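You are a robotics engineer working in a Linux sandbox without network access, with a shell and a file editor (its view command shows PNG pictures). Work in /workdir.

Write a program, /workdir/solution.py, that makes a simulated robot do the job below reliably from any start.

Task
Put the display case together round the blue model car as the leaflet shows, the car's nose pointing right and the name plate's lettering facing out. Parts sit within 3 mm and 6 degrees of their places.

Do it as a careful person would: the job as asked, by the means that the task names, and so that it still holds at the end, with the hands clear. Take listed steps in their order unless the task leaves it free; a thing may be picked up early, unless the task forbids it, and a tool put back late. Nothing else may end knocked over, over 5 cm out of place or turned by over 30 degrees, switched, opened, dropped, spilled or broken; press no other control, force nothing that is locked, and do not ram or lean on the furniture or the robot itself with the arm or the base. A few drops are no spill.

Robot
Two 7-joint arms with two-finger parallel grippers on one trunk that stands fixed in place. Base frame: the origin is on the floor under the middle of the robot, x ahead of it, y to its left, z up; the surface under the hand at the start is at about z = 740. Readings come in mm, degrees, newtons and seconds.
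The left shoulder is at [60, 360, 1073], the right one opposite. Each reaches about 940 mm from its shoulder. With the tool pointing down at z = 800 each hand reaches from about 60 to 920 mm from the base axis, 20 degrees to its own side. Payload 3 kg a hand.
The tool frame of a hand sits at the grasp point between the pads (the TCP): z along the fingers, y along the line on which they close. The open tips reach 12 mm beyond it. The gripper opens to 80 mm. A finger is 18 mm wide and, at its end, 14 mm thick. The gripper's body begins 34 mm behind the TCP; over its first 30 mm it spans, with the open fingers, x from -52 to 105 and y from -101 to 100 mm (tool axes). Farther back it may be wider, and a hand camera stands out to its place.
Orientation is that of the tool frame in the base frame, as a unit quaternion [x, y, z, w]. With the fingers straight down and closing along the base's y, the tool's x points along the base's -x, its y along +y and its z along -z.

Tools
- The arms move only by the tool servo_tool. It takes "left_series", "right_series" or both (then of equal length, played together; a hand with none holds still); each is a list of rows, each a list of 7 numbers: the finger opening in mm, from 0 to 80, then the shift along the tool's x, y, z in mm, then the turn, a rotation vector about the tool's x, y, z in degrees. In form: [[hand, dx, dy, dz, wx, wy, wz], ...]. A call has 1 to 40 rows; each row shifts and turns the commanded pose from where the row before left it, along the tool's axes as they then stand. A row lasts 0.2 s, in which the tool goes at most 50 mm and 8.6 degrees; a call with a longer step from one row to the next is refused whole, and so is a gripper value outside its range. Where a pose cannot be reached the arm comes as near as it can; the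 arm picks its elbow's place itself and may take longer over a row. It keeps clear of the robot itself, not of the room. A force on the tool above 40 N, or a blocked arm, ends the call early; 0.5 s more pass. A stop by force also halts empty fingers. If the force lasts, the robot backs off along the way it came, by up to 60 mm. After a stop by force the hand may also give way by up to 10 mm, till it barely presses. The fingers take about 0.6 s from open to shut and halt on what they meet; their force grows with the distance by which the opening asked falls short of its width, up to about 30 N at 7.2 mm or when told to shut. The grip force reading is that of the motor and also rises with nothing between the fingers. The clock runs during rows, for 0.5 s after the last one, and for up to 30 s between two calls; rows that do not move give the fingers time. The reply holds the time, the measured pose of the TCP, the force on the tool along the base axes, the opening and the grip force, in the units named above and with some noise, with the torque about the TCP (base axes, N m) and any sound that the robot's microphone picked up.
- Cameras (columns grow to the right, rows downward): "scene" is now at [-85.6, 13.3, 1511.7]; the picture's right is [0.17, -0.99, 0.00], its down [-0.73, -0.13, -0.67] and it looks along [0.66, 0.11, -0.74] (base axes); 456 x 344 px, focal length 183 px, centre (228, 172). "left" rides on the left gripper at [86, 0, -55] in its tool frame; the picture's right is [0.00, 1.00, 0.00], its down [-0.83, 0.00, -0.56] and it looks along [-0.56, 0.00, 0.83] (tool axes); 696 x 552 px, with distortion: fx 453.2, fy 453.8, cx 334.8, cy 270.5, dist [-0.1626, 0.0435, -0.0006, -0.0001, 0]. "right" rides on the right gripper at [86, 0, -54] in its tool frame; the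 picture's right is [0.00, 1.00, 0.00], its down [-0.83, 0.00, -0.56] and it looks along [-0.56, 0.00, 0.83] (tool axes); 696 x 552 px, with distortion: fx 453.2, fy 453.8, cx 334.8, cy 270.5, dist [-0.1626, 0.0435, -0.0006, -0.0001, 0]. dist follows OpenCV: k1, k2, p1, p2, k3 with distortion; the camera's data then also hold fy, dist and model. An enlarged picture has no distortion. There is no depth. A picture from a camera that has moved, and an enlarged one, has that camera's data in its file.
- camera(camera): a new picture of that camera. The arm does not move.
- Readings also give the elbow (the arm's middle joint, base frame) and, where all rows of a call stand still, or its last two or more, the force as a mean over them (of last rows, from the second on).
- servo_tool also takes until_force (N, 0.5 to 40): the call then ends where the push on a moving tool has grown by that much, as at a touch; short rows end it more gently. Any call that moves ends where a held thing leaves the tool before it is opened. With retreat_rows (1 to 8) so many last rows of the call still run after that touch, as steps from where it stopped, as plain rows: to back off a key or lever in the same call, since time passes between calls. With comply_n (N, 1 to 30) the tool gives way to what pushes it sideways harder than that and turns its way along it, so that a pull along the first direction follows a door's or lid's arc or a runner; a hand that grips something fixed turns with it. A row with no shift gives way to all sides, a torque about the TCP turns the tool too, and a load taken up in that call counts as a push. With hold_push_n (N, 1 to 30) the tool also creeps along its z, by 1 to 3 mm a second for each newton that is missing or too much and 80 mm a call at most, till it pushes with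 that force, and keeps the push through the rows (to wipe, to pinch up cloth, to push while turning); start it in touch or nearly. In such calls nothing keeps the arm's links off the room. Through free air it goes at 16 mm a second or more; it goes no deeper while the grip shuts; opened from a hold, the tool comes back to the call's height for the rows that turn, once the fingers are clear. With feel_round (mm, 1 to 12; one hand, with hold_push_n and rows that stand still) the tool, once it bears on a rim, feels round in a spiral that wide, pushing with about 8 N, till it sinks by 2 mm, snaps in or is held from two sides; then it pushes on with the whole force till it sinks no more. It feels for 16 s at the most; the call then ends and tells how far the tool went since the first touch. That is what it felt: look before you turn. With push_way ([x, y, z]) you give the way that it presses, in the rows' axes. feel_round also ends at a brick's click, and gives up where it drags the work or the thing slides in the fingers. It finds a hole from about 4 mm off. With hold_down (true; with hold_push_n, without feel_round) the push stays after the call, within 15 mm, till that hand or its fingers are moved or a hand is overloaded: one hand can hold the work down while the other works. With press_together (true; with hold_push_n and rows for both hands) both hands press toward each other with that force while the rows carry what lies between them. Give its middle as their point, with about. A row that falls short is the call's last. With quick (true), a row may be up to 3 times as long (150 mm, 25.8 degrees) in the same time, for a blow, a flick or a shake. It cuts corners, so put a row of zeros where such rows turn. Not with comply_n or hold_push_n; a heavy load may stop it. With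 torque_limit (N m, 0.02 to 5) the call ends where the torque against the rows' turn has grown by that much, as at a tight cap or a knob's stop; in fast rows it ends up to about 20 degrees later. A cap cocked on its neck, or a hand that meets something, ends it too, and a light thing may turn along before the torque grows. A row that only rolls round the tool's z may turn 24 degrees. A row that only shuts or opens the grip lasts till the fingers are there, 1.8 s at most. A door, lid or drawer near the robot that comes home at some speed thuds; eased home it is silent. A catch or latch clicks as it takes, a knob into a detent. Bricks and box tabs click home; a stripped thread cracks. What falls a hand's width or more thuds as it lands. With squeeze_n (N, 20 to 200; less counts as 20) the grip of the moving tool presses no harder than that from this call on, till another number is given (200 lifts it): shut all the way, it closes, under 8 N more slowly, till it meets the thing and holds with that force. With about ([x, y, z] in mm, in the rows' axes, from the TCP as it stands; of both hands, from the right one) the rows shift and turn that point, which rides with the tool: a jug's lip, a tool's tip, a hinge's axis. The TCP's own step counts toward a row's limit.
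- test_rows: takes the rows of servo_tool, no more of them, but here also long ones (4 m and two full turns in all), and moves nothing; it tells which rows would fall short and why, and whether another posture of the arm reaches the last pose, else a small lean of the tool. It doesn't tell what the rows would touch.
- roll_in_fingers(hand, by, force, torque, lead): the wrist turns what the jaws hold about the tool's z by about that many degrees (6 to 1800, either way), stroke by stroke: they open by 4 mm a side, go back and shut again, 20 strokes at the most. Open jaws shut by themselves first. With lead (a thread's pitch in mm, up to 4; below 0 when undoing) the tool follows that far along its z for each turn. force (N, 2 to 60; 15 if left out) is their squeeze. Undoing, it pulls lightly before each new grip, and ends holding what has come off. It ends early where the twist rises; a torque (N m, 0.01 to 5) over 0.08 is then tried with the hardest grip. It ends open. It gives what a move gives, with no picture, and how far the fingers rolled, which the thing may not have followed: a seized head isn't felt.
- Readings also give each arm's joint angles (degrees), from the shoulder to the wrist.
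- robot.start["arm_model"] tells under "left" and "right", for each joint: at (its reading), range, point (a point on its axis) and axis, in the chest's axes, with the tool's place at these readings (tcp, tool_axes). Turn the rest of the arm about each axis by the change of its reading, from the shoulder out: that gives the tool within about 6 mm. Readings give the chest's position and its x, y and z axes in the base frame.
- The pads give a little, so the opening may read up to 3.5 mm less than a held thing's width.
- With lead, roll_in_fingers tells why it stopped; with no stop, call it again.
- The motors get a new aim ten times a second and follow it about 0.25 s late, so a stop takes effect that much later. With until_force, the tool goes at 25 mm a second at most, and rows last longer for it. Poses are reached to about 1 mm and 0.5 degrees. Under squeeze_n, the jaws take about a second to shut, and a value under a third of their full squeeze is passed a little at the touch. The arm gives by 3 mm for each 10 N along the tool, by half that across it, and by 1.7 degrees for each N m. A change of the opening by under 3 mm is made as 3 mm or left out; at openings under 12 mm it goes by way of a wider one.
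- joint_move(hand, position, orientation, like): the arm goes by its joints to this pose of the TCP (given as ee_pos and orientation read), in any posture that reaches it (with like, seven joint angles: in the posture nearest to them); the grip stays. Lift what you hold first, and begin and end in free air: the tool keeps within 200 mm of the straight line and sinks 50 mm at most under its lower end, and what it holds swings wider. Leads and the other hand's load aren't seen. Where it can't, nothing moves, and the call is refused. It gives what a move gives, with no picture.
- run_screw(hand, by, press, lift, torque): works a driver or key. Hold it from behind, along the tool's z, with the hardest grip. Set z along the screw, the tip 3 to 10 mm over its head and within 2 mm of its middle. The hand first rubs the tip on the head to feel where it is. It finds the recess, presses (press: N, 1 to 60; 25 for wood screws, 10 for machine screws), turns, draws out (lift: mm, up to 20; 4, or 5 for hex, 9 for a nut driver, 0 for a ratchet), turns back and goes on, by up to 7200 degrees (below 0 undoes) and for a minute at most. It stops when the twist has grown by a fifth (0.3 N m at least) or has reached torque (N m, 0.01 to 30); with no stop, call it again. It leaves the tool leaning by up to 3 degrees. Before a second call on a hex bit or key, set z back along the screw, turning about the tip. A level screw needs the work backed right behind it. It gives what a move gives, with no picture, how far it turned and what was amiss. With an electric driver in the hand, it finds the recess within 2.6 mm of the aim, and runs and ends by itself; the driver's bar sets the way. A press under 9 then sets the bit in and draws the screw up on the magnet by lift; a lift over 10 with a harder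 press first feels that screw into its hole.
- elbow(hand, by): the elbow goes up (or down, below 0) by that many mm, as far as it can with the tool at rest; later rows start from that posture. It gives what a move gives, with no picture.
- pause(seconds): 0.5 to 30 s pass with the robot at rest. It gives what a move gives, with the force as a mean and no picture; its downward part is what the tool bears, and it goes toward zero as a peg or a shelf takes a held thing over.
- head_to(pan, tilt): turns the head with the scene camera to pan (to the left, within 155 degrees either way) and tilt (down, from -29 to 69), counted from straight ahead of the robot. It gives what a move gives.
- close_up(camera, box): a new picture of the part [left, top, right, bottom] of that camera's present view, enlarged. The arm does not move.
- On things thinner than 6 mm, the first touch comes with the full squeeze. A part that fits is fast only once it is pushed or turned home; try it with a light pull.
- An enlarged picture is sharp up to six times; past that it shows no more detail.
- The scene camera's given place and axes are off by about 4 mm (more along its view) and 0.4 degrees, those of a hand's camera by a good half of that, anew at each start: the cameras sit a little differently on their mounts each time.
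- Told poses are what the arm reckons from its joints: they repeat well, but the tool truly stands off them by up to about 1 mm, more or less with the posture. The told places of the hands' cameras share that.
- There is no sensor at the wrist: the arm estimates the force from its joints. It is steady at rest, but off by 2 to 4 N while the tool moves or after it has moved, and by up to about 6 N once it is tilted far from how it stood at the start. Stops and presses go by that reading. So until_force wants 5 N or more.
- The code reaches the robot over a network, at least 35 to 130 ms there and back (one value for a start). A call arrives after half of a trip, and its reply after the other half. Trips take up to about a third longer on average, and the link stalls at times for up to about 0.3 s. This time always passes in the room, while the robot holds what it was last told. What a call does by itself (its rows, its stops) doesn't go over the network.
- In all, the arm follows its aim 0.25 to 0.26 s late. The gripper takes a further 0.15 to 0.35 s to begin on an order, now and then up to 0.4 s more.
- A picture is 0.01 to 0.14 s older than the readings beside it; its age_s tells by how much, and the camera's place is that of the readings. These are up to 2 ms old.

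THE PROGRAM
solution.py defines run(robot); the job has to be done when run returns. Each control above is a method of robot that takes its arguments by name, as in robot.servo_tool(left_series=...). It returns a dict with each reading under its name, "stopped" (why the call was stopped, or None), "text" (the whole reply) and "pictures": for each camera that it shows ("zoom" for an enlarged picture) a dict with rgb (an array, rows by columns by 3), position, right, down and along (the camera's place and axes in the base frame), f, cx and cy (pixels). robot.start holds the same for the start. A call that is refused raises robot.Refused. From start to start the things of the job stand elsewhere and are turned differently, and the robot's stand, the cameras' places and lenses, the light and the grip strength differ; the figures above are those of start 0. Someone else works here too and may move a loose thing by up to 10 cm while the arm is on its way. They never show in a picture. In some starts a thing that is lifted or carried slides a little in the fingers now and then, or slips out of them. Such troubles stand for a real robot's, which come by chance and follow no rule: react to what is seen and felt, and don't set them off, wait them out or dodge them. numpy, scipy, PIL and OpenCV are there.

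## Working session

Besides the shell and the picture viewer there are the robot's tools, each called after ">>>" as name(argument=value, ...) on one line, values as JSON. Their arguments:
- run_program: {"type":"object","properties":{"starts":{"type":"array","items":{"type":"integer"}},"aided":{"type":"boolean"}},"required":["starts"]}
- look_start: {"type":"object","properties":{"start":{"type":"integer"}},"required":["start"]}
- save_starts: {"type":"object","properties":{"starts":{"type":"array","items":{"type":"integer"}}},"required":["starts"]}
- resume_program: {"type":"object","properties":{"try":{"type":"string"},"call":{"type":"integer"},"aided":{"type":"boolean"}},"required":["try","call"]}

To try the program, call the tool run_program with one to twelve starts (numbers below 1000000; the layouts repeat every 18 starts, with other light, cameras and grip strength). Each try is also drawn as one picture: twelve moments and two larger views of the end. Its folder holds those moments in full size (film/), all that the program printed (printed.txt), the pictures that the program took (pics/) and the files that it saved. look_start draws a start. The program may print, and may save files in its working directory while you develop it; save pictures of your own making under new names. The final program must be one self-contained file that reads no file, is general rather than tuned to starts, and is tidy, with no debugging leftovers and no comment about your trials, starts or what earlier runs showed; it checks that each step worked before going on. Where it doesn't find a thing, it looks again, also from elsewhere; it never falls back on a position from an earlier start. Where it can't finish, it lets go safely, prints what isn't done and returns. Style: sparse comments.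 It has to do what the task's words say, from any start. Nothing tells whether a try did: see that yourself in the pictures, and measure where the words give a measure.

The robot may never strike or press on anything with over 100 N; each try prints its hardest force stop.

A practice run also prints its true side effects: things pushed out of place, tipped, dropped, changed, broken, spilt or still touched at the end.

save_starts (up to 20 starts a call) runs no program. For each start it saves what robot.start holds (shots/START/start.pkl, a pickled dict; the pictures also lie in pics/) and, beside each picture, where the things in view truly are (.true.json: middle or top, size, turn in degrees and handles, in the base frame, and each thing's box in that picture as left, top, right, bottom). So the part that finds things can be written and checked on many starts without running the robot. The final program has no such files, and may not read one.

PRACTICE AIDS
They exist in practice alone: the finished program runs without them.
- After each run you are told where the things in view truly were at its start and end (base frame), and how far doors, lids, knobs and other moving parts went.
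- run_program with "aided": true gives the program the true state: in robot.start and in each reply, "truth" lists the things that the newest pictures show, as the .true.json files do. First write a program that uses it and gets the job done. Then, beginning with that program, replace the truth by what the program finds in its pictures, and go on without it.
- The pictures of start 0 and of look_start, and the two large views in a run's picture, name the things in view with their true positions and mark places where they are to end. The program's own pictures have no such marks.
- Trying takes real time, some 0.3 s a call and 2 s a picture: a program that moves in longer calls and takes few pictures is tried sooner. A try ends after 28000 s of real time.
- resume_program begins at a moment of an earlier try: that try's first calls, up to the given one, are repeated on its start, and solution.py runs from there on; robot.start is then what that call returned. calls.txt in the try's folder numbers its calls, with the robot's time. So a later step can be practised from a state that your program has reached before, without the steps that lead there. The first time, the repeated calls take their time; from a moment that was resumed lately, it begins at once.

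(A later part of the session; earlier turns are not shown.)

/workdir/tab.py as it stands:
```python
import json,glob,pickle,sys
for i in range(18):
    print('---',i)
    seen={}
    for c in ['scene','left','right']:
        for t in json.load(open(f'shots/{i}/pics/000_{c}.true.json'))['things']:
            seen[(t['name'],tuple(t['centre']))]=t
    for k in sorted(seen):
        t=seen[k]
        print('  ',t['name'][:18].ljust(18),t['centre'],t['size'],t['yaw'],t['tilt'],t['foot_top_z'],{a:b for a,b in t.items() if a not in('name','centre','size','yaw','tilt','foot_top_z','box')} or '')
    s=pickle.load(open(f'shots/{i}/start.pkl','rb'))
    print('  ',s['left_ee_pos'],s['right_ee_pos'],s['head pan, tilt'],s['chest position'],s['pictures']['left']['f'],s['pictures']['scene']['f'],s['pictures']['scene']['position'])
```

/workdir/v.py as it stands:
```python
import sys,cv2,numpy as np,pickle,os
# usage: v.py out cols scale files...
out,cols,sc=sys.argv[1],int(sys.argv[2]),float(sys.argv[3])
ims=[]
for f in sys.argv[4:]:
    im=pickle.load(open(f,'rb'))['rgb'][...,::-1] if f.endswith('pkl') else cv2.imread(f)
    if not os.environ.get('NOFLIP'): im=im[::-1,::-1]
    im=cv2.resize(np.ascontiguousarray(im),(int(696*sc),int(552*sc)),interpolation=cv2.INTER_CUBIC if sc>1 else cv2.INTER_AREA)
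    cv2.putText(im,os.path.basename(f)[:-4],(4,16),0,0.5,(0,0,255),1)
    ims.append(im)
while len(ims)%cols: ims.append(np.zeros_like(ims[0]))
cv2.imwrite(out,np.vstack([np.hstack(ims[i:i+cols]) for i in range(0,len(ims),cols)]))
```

View /workdir/tmp/a.png

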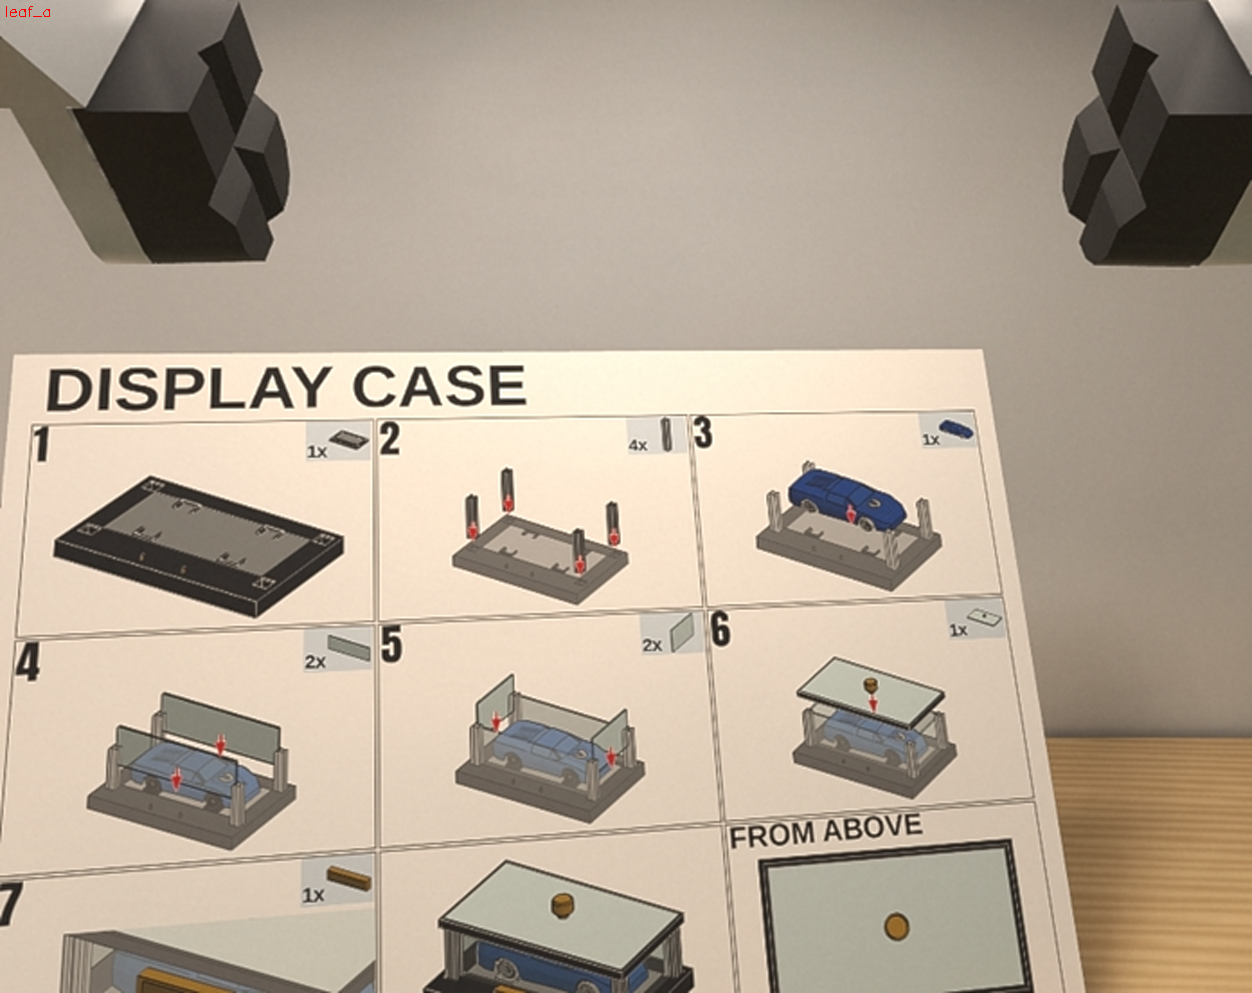

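View /workdir/tmp/b.png

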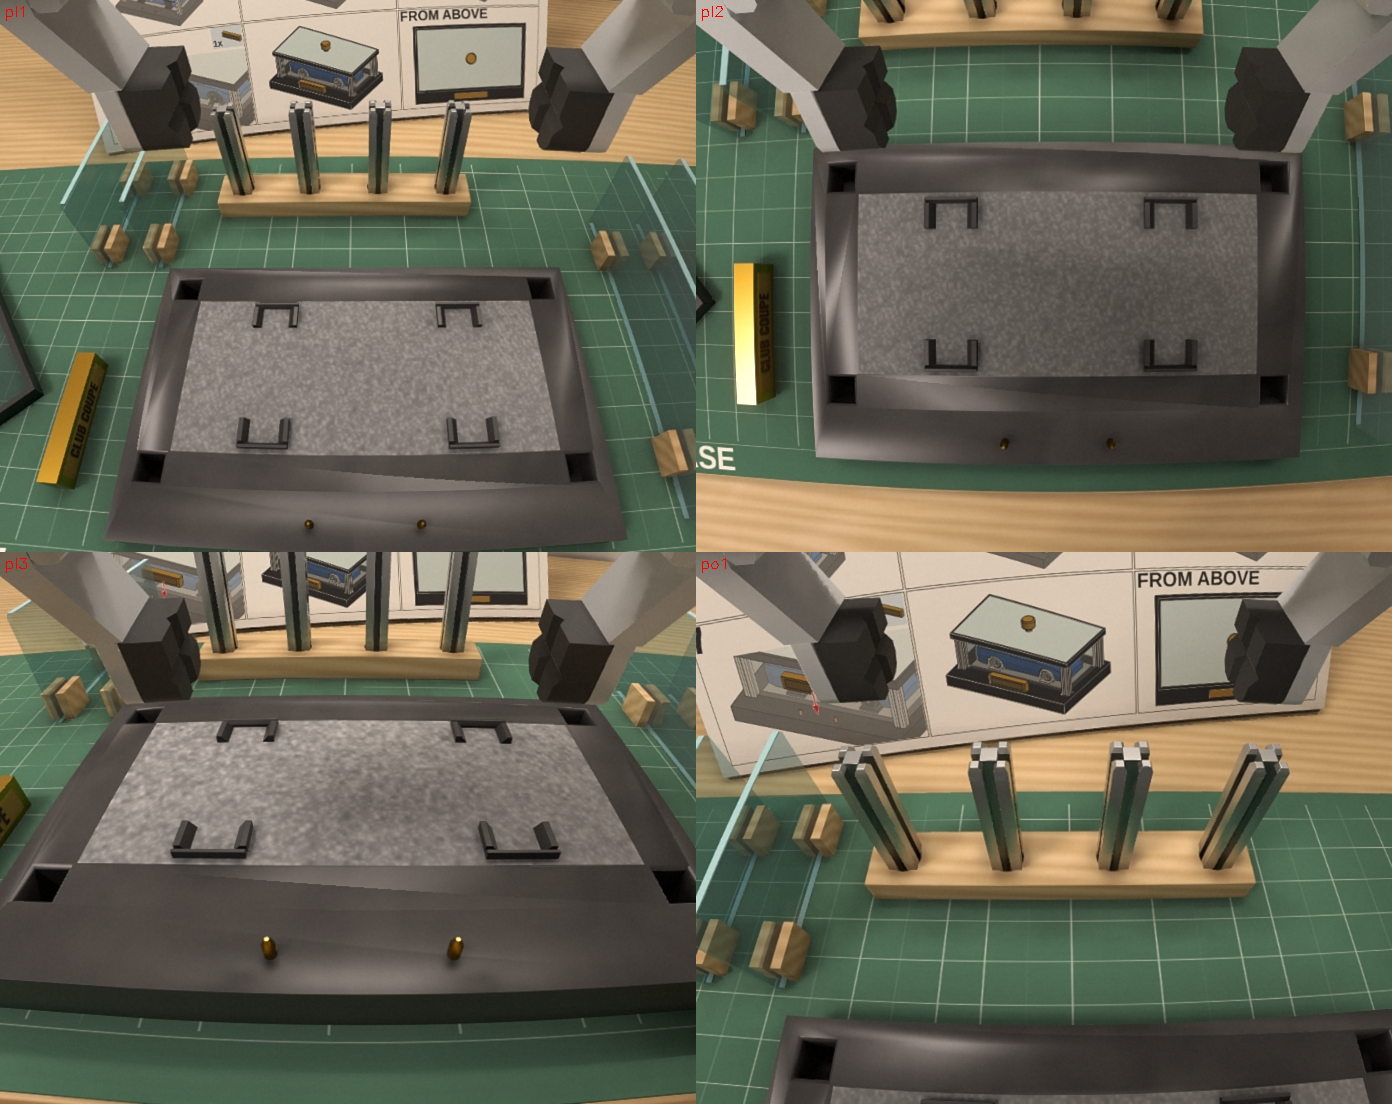

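View /workdir/tmp/c.png

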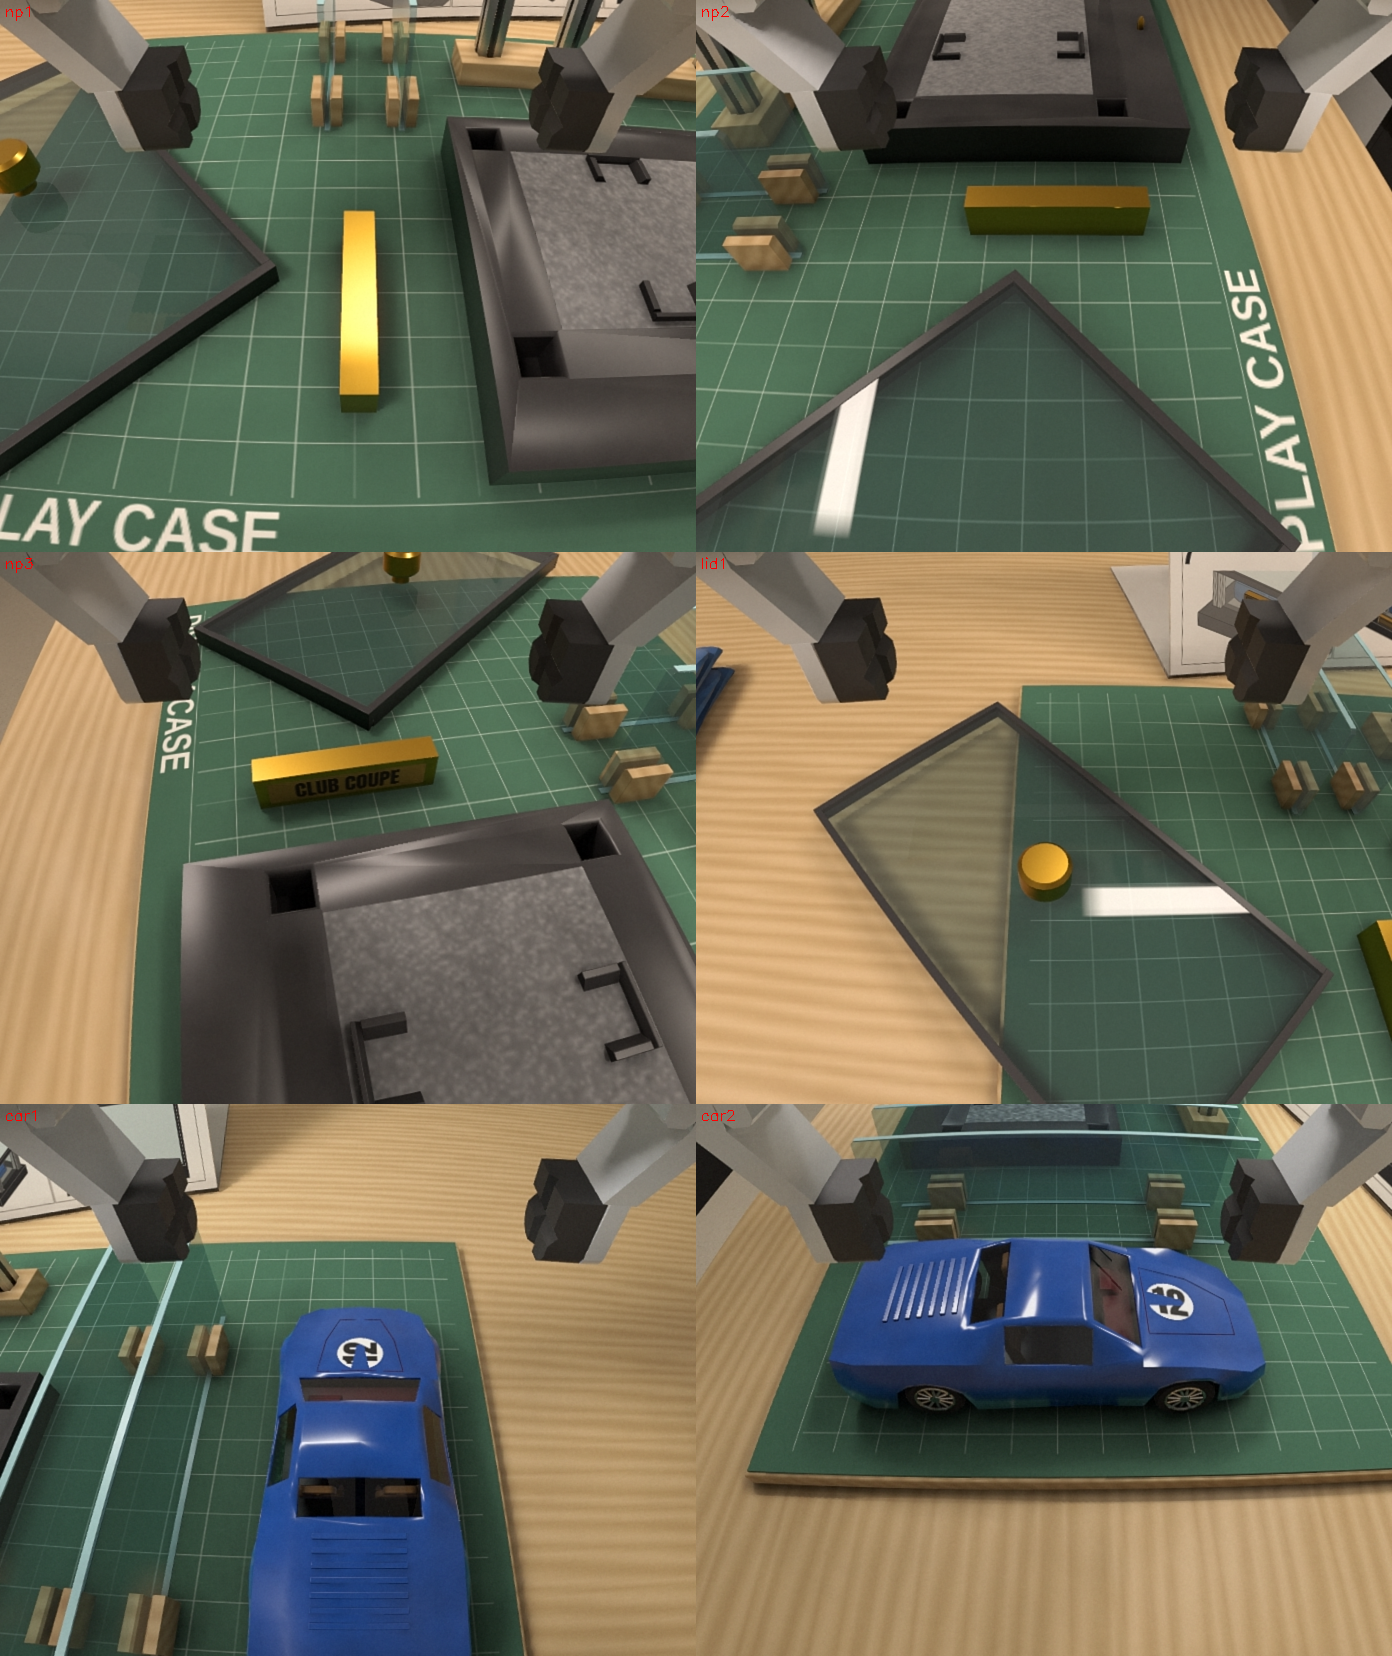

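View /workdir/runs/003_start0/film.png

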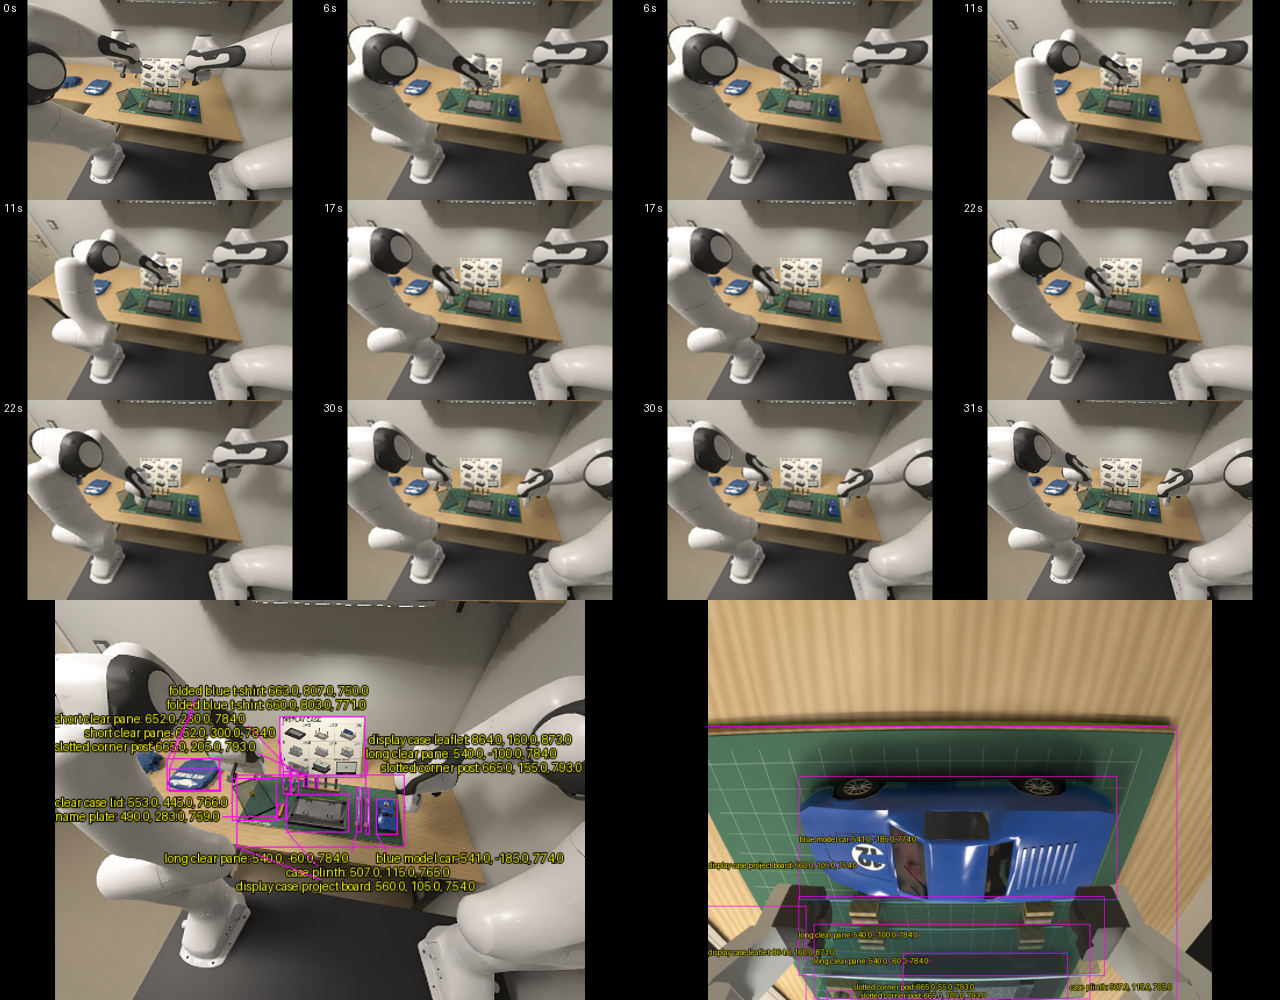

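```bash
cd /workdir; cat > geo.py <<'E'
import numpy as np,cv2,pickle,json
def load(f):
    if f.endswith('pkl'): return pickle.load(open(f,'rb'))
    d=json.load(open(f[:-4]+'.json')); d={k:(np.array(v) if isinstance(v,list) else v) for k,v in d.items()}
    d['rgb']=cv2.imread(f)[...,::-1].copy(); return d
def axes(p):
    R=np.array([p['right'],p['down'],p['along']],float); u,s,vt=np.linalg.svd(R); return u@vt
def proj(p,X):
    X=np.asarray(X,float); c=(X-p['position'])@axes(p).T
    x=c[...,0]/c[...,2]; y=c[...,1]/c[...,2]
    if 'dist' in p:
        k1,k2,p1,p2,k3=p['dist']; r2=x*x+y*y; g=1+k1*r2+k2*r2*r2+k3*r2**3
        x,y=x*g+2*p1*x*y+p2*(r2+2*x*x), y*g+p1*(r2+2*y*y)+2*p2*x*y
    return np.stack([p['cx']+p['f']*x,p['cy']+p.get('fy',p['f'])*y],-1)
def ray(p,uv):
    uv=np.asarray(uv,float).reshape(-1,1,2)
    K=np.array([[p['f'],0,p['cx']],[0,p.get('fy',p['f']),p['cy']],[0,0,1]])
    n=cv2.undistortPointsIter(uv,K,np.array(p.get('dist',np.zeros(5))),None,None,(3,50,1e-9)).reshape(-1,2)
    d=np.c_[n,np.ones(len(n))]@axes(p); return d/np.linalg.norm(d,axis=1,keepdims=True)
def hit(p,uv,z):
    d=ray(p,uv); return p['position']+d*((z-p['position'][2])/d[:,2:3])
def tri(ps,uvs):
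    A=np.zeros((3,3));b=np.zeros(3)
    for p,uv in zip(ps,uvs):
        d=ray(p,uv)[0]; M=np.eye(3)-np.outer(d,d); A+=M;b+=M@p['position']
    return np.linalg.solve(A,b)
def ortho(p,c,hx,hy,z,res,grid=10,gain=1.0):
    # up = +x, left = +y
    xs=c[0]+hx-np.arange(int(2*hx*res)+1)/res; ys=c[1]+hy-np.arange(int(2*hy*res)+1)/res
    X,Y=np.meshgrid(xs,ys,indexing='ij'); uv=proj(p,np.stack([X,Y,np.full_like(X,z)],-1)).astype(np.float32)
    im=cv2.remap(p['rgb'],uv[...,0],uv[...,1],cv2.INTER_CUBIC)[...,::-1].copy()
    im=np.clip(255*(im/255.)**(1/gain),0,255).astype(np.uint8)
    if grid:
        for k in range(-int(hx//grid),int(hx//grid)+1):
            r=int(round((hx-k*grid)*res)); cv2.line(im,(0,r),(8,r),(0,0,255),1); cv2.putText(im,str(k*grid),(9,r+4),0,.33,(0,255,255),1)
            for j in range(-int(hy//grid),int(hy//grid)+1): im[min(r,im.shape[0]-1),min(int(round((hy-j*grid)*res)),im.shape[1]-1)]=(0,255,255)
        for j in range(-int(hy//grid),int(hy//grid)+1):
            q=int(round((hy-j*grid)*res)); cv2.line(im,(q,0),(q,8),(0,0,255),1); cv2.putText(im,str(j*grid),(q-10,20),0,.33,(0,255,255),1)
    return im
E
python3 - <<'E'
from geo import *
R='runs/003_start0/'
P=[load(R+n+'.pkl') for n in ('pl1','pl2','pl3')]
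def f(u,v,ox,oy): return (695-(u-ox),551-(v-oy))
print('pinL top',tri(P,[f(309,523,0,0),f(1004,445,696,0),f(267,939,0,552)]))
print('pinR top',tri(P,[f(422,523,0,0),f(1111,445,696,0),f(458,939,0,552)]))
print('felt corner',tri(P,[f(200,301,0,0),f(858,194,696,0),f(157,721,0,552)]))
print('felt corner',tri(P,[f(171,451,0,0),f(858,374,696,0),f(78,863,0,552)]))
print('felt corner',tri(P,[f(560,450,0,0),f(1257,373,696,0),f(643,864,0,552)]))
im=ortho(P[1],(507,115),90,135,772,5,gain=1.6)
cv2.imwrite('tmp/a.png',im)
E
```

```text
pinL top [440.68906826 140.05055916 779.31016729]
pinR top [440.63668686  88.06049246 779.51023161]
felt corner [562.98107204 213.96574405 774.62657748]
felt corner [472.99351244 214.27871139 773.0704229 ]
felt corner [473.25275315  13.70304892 772.83279797]
```

View /workdir/tmp/a.png

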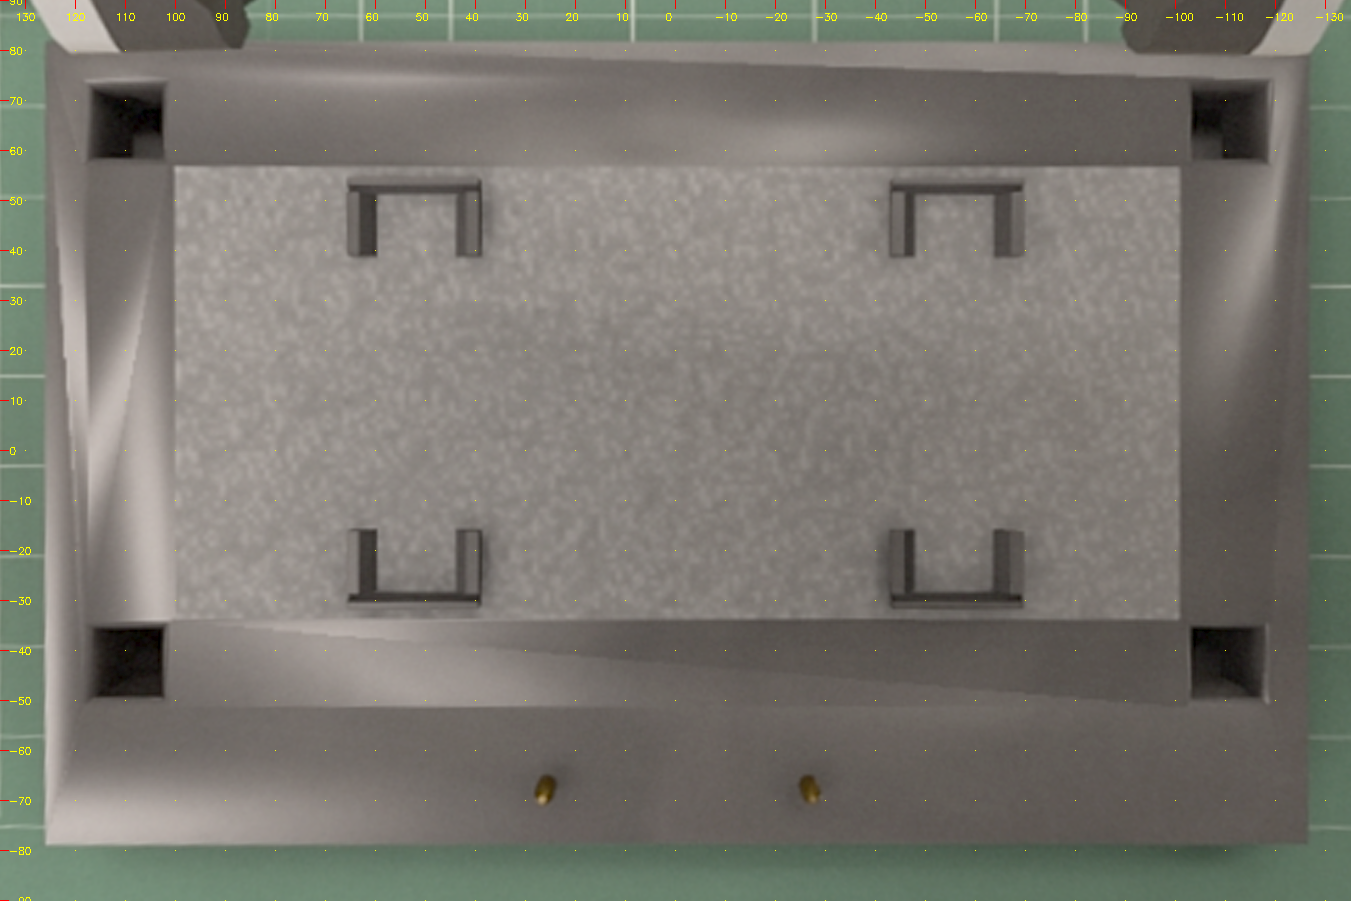

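```bash
cd /workdir
cat > dev.py <<'E'
import numpy as np, cv2, pickle, time
from scipy.spatial.transform import Rotation as Rot
np.set_printoptions(precision=2,suppress=True,linewidth=200)
DOWN = Rot.from_quat([0,1,0,0])
def down(yaw=0, pitch=0):
    return Rot.from_euler('z', yaw, degrees=True)*Rot.from_euler('y', pitch, degrees=True)*DOWN

class Bot:
    def __init__(s, robot):
        s.r=robot; s.last=robot.start; s.grip={h:(80 if robot.start[h+'_gripper_force']<5 else 0) for h in('left','right')}
    def pose(s,h):
        return np.array(s.last[h+'_ee_pos'],float), Rot.from_quat(s.last[h+'_orientation'])
    def say(s,h,tag,R=None):
        p1,R1=s.pose(h); L=s.last
        extra=[l for l in L['text'].split('\n') if not l.startswith(('left_','right_','time','chest','head','left joints','right joints'))]
        print(tag,h[0],p1,'' if R is None else np.degrees((R1*R.inv()).as_rotvec()),'F',L[h+'_ft_force'],'T',L[h+'_torque'],'w',L[h+'_width'],L[h+'_gripper_force'],'t',L['time'],L['stopped'] or '',extra or '')
    def rows(s,h,rows,tag='rows',R=None,**kw):
        s.last=s.r.servo_tool(**{h+'_series':[[float(x) for x in r] for r in rows]},**kw); s.say(h,tag,R)
    def move(s,h,p,R,step=35,still=0,**kw):
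        p0,R0=s.pose(h); p=np.array(p,float)
        rv=(R0.inv()*R).as_rotvec()
        n=int(max(1,np.ceil(np.linalg.norm(p-p0)/step),np.ceil(np.degrees(np.linalg.norm(rv))/8)))
        rows=[]
        for i in range(n):
            Ri=R0*Rot.from_rotvec(rv*i/n)
            rows.append([s.grip[h],*Ri.inv().apply((p-p0)/n),*np.degrees(rv/n)])
        rows+=[[s.grip[h],0,0,0,0,0,0]]*still
        s.rows(h,rows,'move '+str(p),R,**kw)
    def jaw(s,h,w,n=3,**kw):
        s.grip[h]=w; s.rows(h,[[w,0,0,0,0,0,0]]*n,'jaw %g'%w,**kw)
    def shot(s,c,name,box=None):
        r=s.r.camera(camera=c) if box is None else s.r.close_up(camera=c,box=[int(x) for x in box])
        pic=r['pictures']['zoom' if box is not None else c]
        pic['truth']=r.get('truth'); pic['state']={k:v for k,v in s.last.items() if k not in('pictures','text','truth','arm_model')}
        pickle.dump(pic,open(name+'.pkl','wb'))
        return pic
    def zoom(s,c,name,pic,X,half):
        R=np.array([pic['right'],pic['down'],pic['along']]); q=R@(np.array(X)-pic['position'])
        x,y=q[:2]/q[2]; g=1
        if 'dist' in pic: r2=x*x+y*y; g=1+pic['dist'][0]*r2+pic['dist'][1]*r2*r2
        u,v=pic['cx']+pic['f']*x*g,pic['cy']+pic['f']*y*g
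        return s.shot(c,name,[u-half*1.26,v-half,u+half*1.26,v+half])
    def truth(s,pic,name):
        t=pic['truth']; t=t['things'] if isinstance(t,dict) else t
        for x in t:
            if name in x['name']: print('   ',{k:v for k,v in x.items() if k not in('box','size')})
E
cat > e.py <<'E'
def run(robot):
    b=Bot(robot)
    b.move('right',[505,-250,1100],down())
    b.move('left',[665,155,870],down())
    for k in range(3): b.rows('left',[[80,0,0,0,0,0,0]]*3,'still',down())
    for k in range(4): b.move('left',[665,155,870],down())
    for k in range(5): b.rows('left',[[80,0,0.2,0,0,0,0]],'y+0.2',down())
    for k in range(5): b.rows('left',[[80,0,-0.2,0,0,0,0]],'y-0.2',down())
    for k in range(4): b.rows('left',[[80,0.3,0,0,0,0,0]],'x-0.3',down())
    for k in range(4): b.rows('left',[[80,0,0,0,0,0,0.2]],'rz0.2',down())
    b.move('left',[665,155,855],down())
    p=b.shot('left','po2'); print(p['truth'] if not isinstance(p['truth'],dict) else p['truth']['things'][:2]) if 0 else b.truth(p,'post')
    b.zoom('left','po2z',p,[665,155,832],50)
    b.move('left',[700,155,865],down(0,30))
    p=b.shot('left','po3')
    b.zoom('left','po3z',p,[665,155,837],50)
    b.move('left',[500,225,860],down(0,30))
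    b.move('left',[500,225,810],down(0,30))
    p=b.shot('left','so1')
    b.zoom('left','so1z',p,[463,225,772],50)
    b.move('left',[450,115,810],down(0,0))
    p=b.shot('left','pin1')
    b.zoom('left','pin1z',p,[439,141,776],50)
    b.move('left',[500,250,950],down(0,0))
    b.jaw('left',20)
    b.move('right',[500,-50,1000],down(90,-50))
    p=b.shot('right','hand1')
    b.move('left',[500,250,950],down(-90,0))
    p=b.shot('right','hand2')
E
cat dev.py e.py > solution.py
```

```text
(no output)
```

>>> run_program(starts=[0], aided=true)

```text
start 0: the program ran to its end; ended at 43 s after 46 calls; force stops 0; side effects: none; picture: runs/004_start0/film.png
truly, at the start (base frame, mm): slotted corner post middle [665.0, 205.0, 793.0], turned -90.0 degrees; slotted corner post middle [665.0, 155.0, 793.0], turned -90.0 degrees; slotted corner post middle [665.0, 105.0, 793.0], turned -90.0 degrees; slotted corner post middle [665.0, 55.0, 793.0], turned -90.0 degrees; blue model car middle [541.0, -185.0, 774.0], turned 0.0 degrees; long clear pane middle [540.0, -60.0, 784.0], turned 0.0 degrees; long clear pane middle [540.0, -100.0, 784.0], turned 0.0 degrees; short clear pane middle [652.0, 300.0, 784.0], turned 0.0 degrees; short clear pane middle [652.0, 260.0, 784.0], turned 0.0 degrees; clear case lid middle [553.0, 445.0, 766.0], turned -138.0 degrees; name plate middle [490.0, 283.0, 759.0], turned 0.0 degrees; case plinth middle [507.0, 115.0, 765.0], turned -90.0 degrees; display case project board middle [560.0, 105.0, 754.0], turned -90.0 degrees
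truly, at the end (base frame, mm): slotted corner post middle [665.0, 205.0, 793.0], turned -90.0 degrees; slotted corner post middle [665.0, 155.0, 793.0], turned -90.0 degrees; slotted corner post middle [665.0, 105.0, 793.0], turned -90.0 degrees; slotted corner post middle [665.0, 55.0, 793.0], turned -90.0 degrees; blue model car middle [541.0, -185.0, 774.0], turned 0.0 degrees; long clear pane middle [540.0, -60.0, 784.0], turned 0.0 degrees; long clear pane middle [540.0, -100.0, 784.0], turned 0.0 degrees; short clear pane middle [652.0, 300.0, 784.0], turned 0.0 degrees; short clear pane middle [652.0, 260.0, 784.0], turned 0.0 degrees; clear case lid middle [553.0, 445.0, 766.0], turned -138.0 degrees; name plate middle [490.0, 283.0, 759.0], turned 0.0 degrees; case plinth middle [507.0, 115.0, 765.0], turned -90.0 degrees; display case project board middle [560.0, 105.0, 754.0], turned -90.0 degrees; display case leaflet middle [864.0, 160.0, 873.0], turned -81.0 degrees
.4] T [-0.04, -0.15, -0.01] w 79.9 0.1 t 18.9  
x-0.3 l [664.9 154.1 870.7] [ 0.   -0.11  0.23] F [0.0, 0.1, 0.7] T [-0.02, 0.05, -0.05] w 79.9 0.1 t 19.8  
x-0.3 l [665.  154.1 870.7] [ 0.   -0.11  0.23] F [0.1, 0.2, 0.8] T [-0.03, 0.06, -0.05] w 79.9 0.1 t 20.6  
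x-0.3 l [665.  154.1 870.7] [0.   0.   0.23] F [0.0, 0.0, 0.7] T [-0.01, 0.05, -0.05] w 79.9 0.0 t 21.4  
x-0.3 l [664.2 154.7 870.5] [0.   0.   0.23] F [0.1, -0.3, 0.8] T [-0.01, 0.0, -0.03] w 79.9 0.0 t 22.2  
rz0.2 l [664.1 154.6 870.5] [0.   0.   0.23] F [0.0, -0.2, 0.9] T [-0.02, -0.01, -0.04] w 79.9 0.0 t 23.0  
rz0.2 l [664.1 154.7 870.5] [ 0.    0.   -0.34] F [-0.2, 0.2, 0.4] T [0.13, 0.09, 0.08] w 79.9 0.0 t 23.8  
rz0.2 l [664.1 154.6 870.5] [ 0.    0.   -0.34] F [-0.3, 0.1, 0.4] T [0.14, 0.08, 0.07] w 79.9 0.1 t 24.6  
rz0.2 l [664.1 154.6 870.5] [ 0.   -0.11 -0.8 ] F [-0.7, 0.6, 0.4] T [-0.06, -0.13, 0.12] w 79.9 0.0 t 25.4  
move [665. 155. 855.] l [665.1 154.5 855.7] [-0.11  0.46  0.23] F [-2.1, 0.3, 1.3] T [0.03, -0.2, 0.08] w 79.9 0.2 t 26.2  
    {'name': 'slotted corner post', 'centre': [665.0, 205.0, 793.0], 'yaw': -90.0, 'tilt': 0, 'foot_top_z': [750.0, 837.0]}
    {'name': 'slotted corner post', 'centre': [665.0, 155.0, 793.0], 'yaw': -90.0, 'tilt': 0, 'foot_top_z': [750.0, 837.0]}
    {'name': 'slotted corner post', 'centre': [665.0, 105.0, 793.0], 'yaw': -90.0, 'tilt': 0, 'foot_top_z': [750.0, 837.0]}
    {'name': 'slotted corner post', 'centre': [665.0, 55.0, 793.0], 'yaw': -90.0, 'tilt': 0, 'foot_top_z': [750.0, 837.0]}
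move [700. 155. 865.] l [700.2 155.5 865. ] [0.14 0.02 0.08] F [-0.6, -0.5, -0.6] T [-0.07, 0.1, 0.0] w 79.9 0.1 t 27.9  
move [500. 225. 860.] l [500.2 225.9 859.1] [ 0.14 -0.2   0.08] F [1.8, -0.8, 1.1] T [0.14, 0.07, 0.09] w 79.9 0.0 t 30.1  
move [500. 225. 810.] l [499.4 225.1 809.7] [-0.23  0.02 -0.41] F [1.1, -1.3, 1.8] T [0.07, 0.07, 0.02] w 79.9 0.1 t 31.1  
move [450. 115. 810.] l [450.5 114.4 810.4] [0.11 0.   0.11] F [-1.2, 0.7, -0.2] T [-0.1, -0.02, 0.13] w 79.9 0.1 t 32.9  
move [500. 250. 950.] l [500.5 250.3 949.8] [-0.23  0.    0.  ] F [-0.3, -0.3, -1.8] T [0.0, -0.17, -0.05] w 79.9 0.1 t 35.0  
jaw 20 l [500.5 250.1 949.7]  F [-0.3, -0.4, -1.7] T [0.0, -0.09, -0.01] w 19.7 0.1 t 36.8  
move [ 500.  -50. 1000.] r [500.8 -50.1 999.9] [ 0.09 -0.29  0.04] F [-4.4, -3.8, 1.0] T [0.36, -0.53, -0.31] w 79.9 0.1 t 40.0  
move [500. 250. 950.] l [500.4 250.4 950. ] [ 0.08  0.08 -0.  ] F [-0.9, 0.0, -0.4] T [0.04, -0.13, 0.18] w 19.7 0.0 t 43.1
```

```bash
cd /workdir; R=runs/004_start0; head -24 $R/printed.txt | cut -c1-120; python3 v.py tmp/b.png 2 0.9 $R/{po2z,po3z,so1z,pin1z,hand1,hand2}.pkl
```

```text
move [ 505. -250. 1100.] r [ 504.6 -250.5 1100.4] [0.11 0.   0.11] F [-1.7, 0.6, -0.1] T [-0.02, -0.06, -0.13] w 79.9 0.
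move [665. 155. 870.] l [665.3 153.8 869.4] [0.   0.   0.23] F [-0.7, 1.1, 1.5] T [-0.2, -0.03, 0.15] w 79.9 0.1 t 4.0  
still l [665.1 154.1 869.8] [ 0.   -0.11  0.23] F [-1.1, 0.9, 1.9] T [-0.09, 0.0, 0.06] w 79.9 0.1 t 5.2  
still l [665.1 154.1 869.8] [0.   0.   0.23] F [-1.2, 0.8, 1.7] T [-0.09, -0.01, 0.07] w 79.9 0.0 t 6.4  
still l [665.1 154.1 869.8] [ 0.   -0.11  0.23] F [-1.1, 0.8, 1.7] T [-0.08, -0.01, 0.06] w 79.9 0.0 t 7.6  
move [665. 155. 870.] l [664.8 155.2 869.7] [ 0.    0.   -0.34] F [-0.7, -0.3, 1.6] T [-0.01, -0.08, 0.11] w 79.9 0.1 t 
move [665. 155. 870.] l [664.9 155.2 869.8] [ 0.   -0.11 -0.34] F [-0.6, -0.2, 1.6] T [-0.02, -0.06, 0.1] w 79.9 0.0 t 9
move [665. 155. 870.] l [664.8 155.2 869.8] [0.   0.   0.23] F [-1.0, -0.3, 1.4] T [0.07, -0.05, 0.12] w 79.9 0.0 t 10.1
move [665. 155. 870.] l [664.9 155.4 870.9] [ 0.   -0.11  0.23] F [-0.9, 0.0, 1.0] T [-0.06, -0.18, 0.04] w 79.9 0.0 t 1
y+0.2 l [664.8 155.4 870.7] [0.   0.   0.23] F [-0.9, 0.0, 1.0] T [-0.07, -0.17, 0.04] w 79.9 0.1 t 11.7  
y+0.2 l [665.9 155.3 870.7] [ 0.   -0.11  0.23] F [-1.1, 0.0, 0.6] T [-0.04, -0.16, -0.03] w 79.9 0.1 t 12.5  
y+0.2 l [665.8 155.3 870.6] [0.   0.   0.23] F [-1.1, -0.1, 0.7] T [-0.03, -0.14, -0.02] w 79.9 0.1 t 13.3  
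y+0.2 l [665.8 155.3 870.7] [ 0.   -0.11  0.23] F [-1.2, 0.0, 0.5] T [-0.04, -0.15, -0.02] w 79.9 0.0 t 14.1  
y+0.2 l [665.8 155.4 870.6] [ 0.   -0.11  0.23] F [-1.1, -0.1, 0.5] T [-0.04, -0.14, -0.02] w 79.9 0.0 t 14.9  
y-0.2 l [665.8 155.3 870.6] [ 0.   -0.11  0.23] F [-1.2, 0.1, 0.5] T [-0.06, -0.16, -0.01] w 79.9 0.1 t 15.7  
y-0.2 l [665.8 155.3 870.6] [ 0.   -0.11  0.23] F [-1.3, -0.1, 0.5] T [-0.03, -0.17, -0.02] w 79.9 0.0 t 16.5  
y-0.2 l [665.8 155.4 870.6] [ 0.   -0.11  0.23] F [-1.3, 0.0, 0.5] T [-0.04, -0.16, -0.02] w 79.9 0.0 t 17.3  
y-0.2 l [665.8 155.4 870.6] [ 0.   -0.11  0.23] F [-1.3, 0.0, 0.5] T [-0.05, -0.16, -0.02] w 79.9 0.1 t 18.1  
y-0.2 l [665.8 155.3 870.6] [ 0.   -0.11  0.23] F [-1.2, 0.0, 0.4] T [-0.04, -0.15, -0.01] w 79.9 0.1 t 18.9  
x-0.3 l [664.9 154.1 870.7] [ 0.   -0.11  0.23] F [0.0, 0.1, 0.7] T [-0.02, 0.05, -0.05] w 79.9 0.1 t 19.8  
x-0.3 l [665.  154.1 870.7] [ 0.   -0.11  0.23] F [0.1, 0.2, 0.8] T [-0.03, 0.06, -0.05] w 79.9 0.1 t 20.6  
x-0.3 l [665.  154.1 870.7] [0.   0.   0.23] F [0.0, 0.0, 0.7] T [-0.01, 0.05, -0.05] w 79.9 0.0 t 21.4  
x-0.3 l [664.2 154.7 870.5] [0.   0.   0.23] F [0.1, -0.3, 0.8] T [-0.01, 0.0, -0.03] w 79.9 0.0 t 22.2  
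rz0.2 l [664.1 154.6 870.5] [0.   0.   0.23] F [0.0, -0.2, 0.9] T [-0.02, -0.01, -0.04] w 79.9 0.0 t 23.0  
```

View /workdir/tmp/b.png

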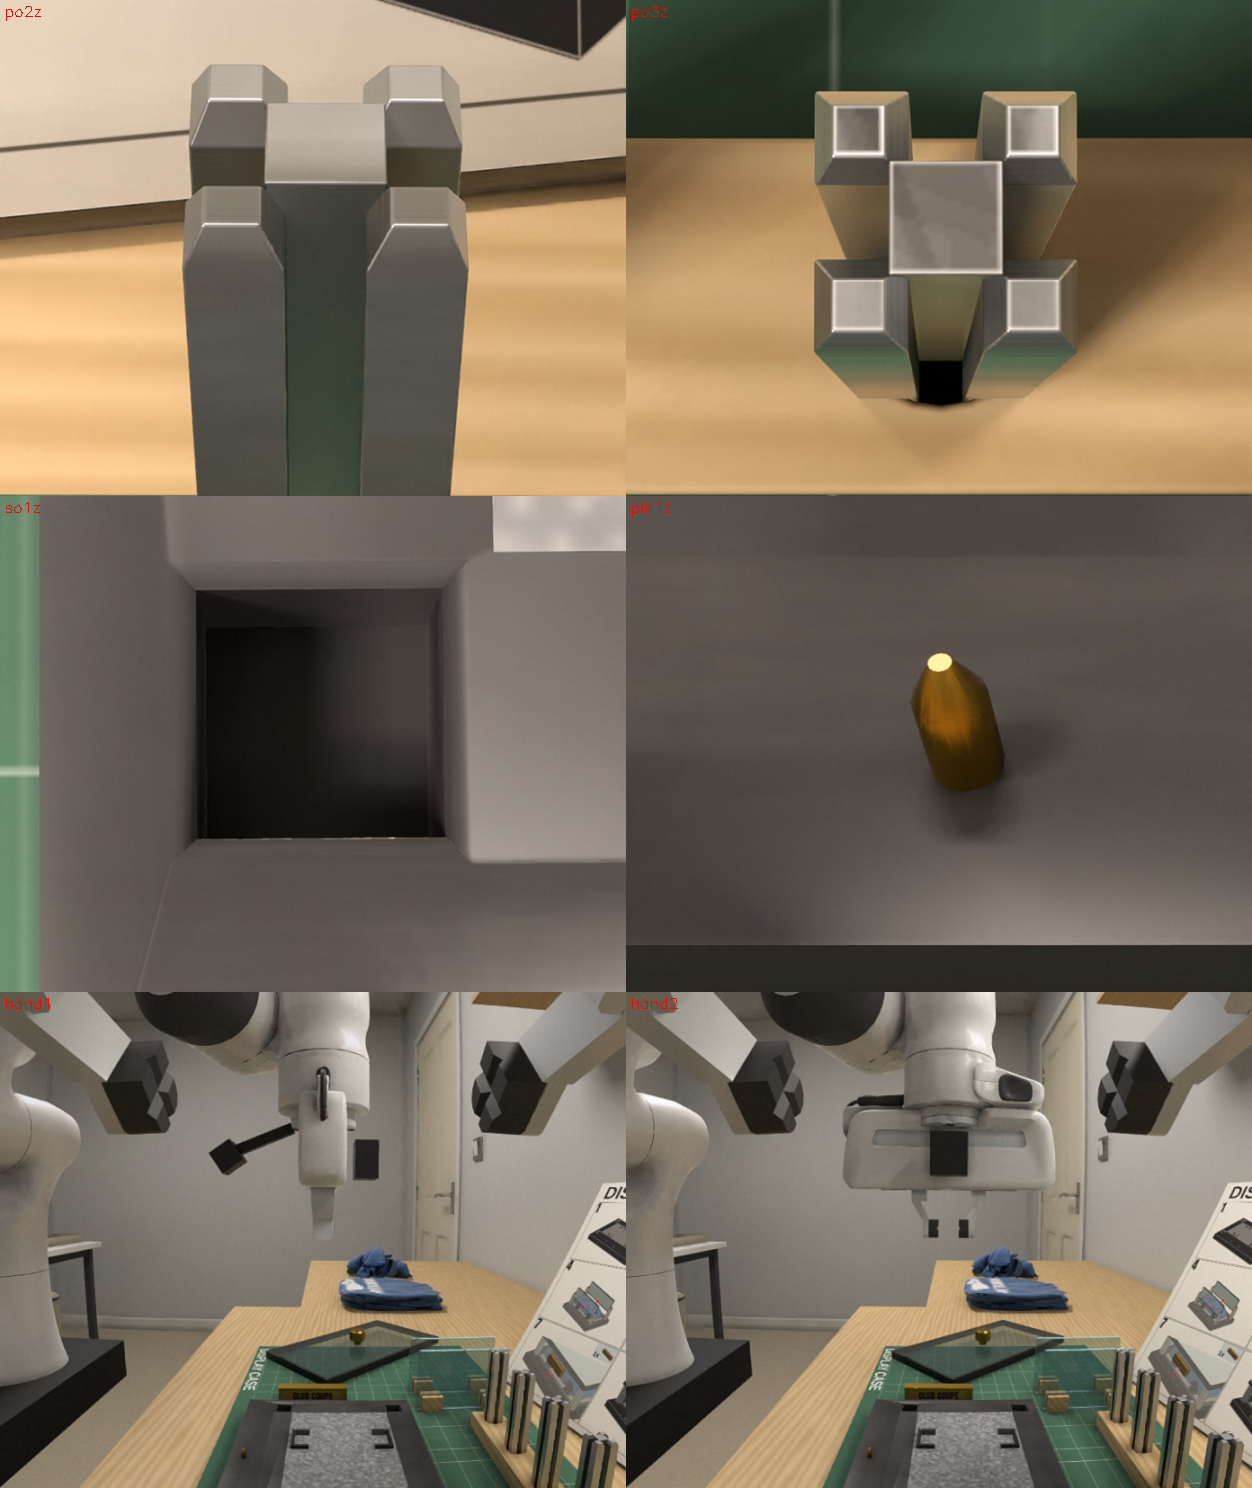

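```bash
cd /workdir
cat > e.py <<'E'
def run(robot):
    b=Bot(robot)
    b.move('right',[505,-250,1100],down())
    rng=np.random.default_rng(0)
    p0,R0=b.pose('left')
    b.move('left',[560,155,900],down())
    cmd=np.array([560,155,900.])
    E=[]
    for k in range(36):
        tgt=np.array([560,155,900.])+rng.uniform(-15,15,3)
        d=DOWN.inv().apply(tgt-cmd); cmd=tgt
        n=1 if k<18 else 6
        b.last=robot.servo_tool(left_series=[[80,*map(float,d/n),0,0,0]]*n)
        p,R=b.pose('left'); E.append([*(p-cmd),*np.degrees((R*DOWN.inv()).as_rotvec())])
    E=np.array(E); print(E[::3]); print(E[:18].mean(0),E[:18].std(0),E[18:].mean(0),E[18:].std(0))
    for k in range(25):
        b.last=robot.servo_tool(left_series=[[80,0,0,0.4,0,0,0]]); cmd[2]-=0.4
        p,R=b.pose('left'); print(p-cmd,b.last['left_joint angles'])
    b.move('left',[665,205,870],down())
    b.jaw('left',26)
    b.move('left',[665,205,824],down(),step=15)
    b.move('left',[665,205,824],down(),step=15)
    b.shot('left','g0')
    b.jaw('left',0)
    b.shot('left','g1')
    b.move('left',[665,205,844],down(),step=4)
    b.move('left',[665,205,880],down(),step=15)
    p=b.shot('left','g2'); b.truth(p,'post')
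    b.move('left',[571,225,880],down())
    b.move('left',[571,225,852],down(),step=10)
    b.move('left',[571,225,852],down(),step=10)
    p=b.shot('left','g3'); b.zoom('left','g3z',p,[571,225,772],50)
    b.rows('left',[[0,0,0,2,0,0,0]]*16,until_force=8)
    p=b.shot('left','g4'); b.truth(p,'post')
    b.rows('left',[[0,0,0,1,0,0,0]]*8,until_force=15)
    p=b.shot('left','g5'); b.truth(p,'post')
    b.jaw('left',26)
    b.move('left',[571,225,880],down())
    p=b.shot('left','g6'); b.truth(p,'post')
E
cat dev.py e.py > solution.py
```

```text
(no output)
```

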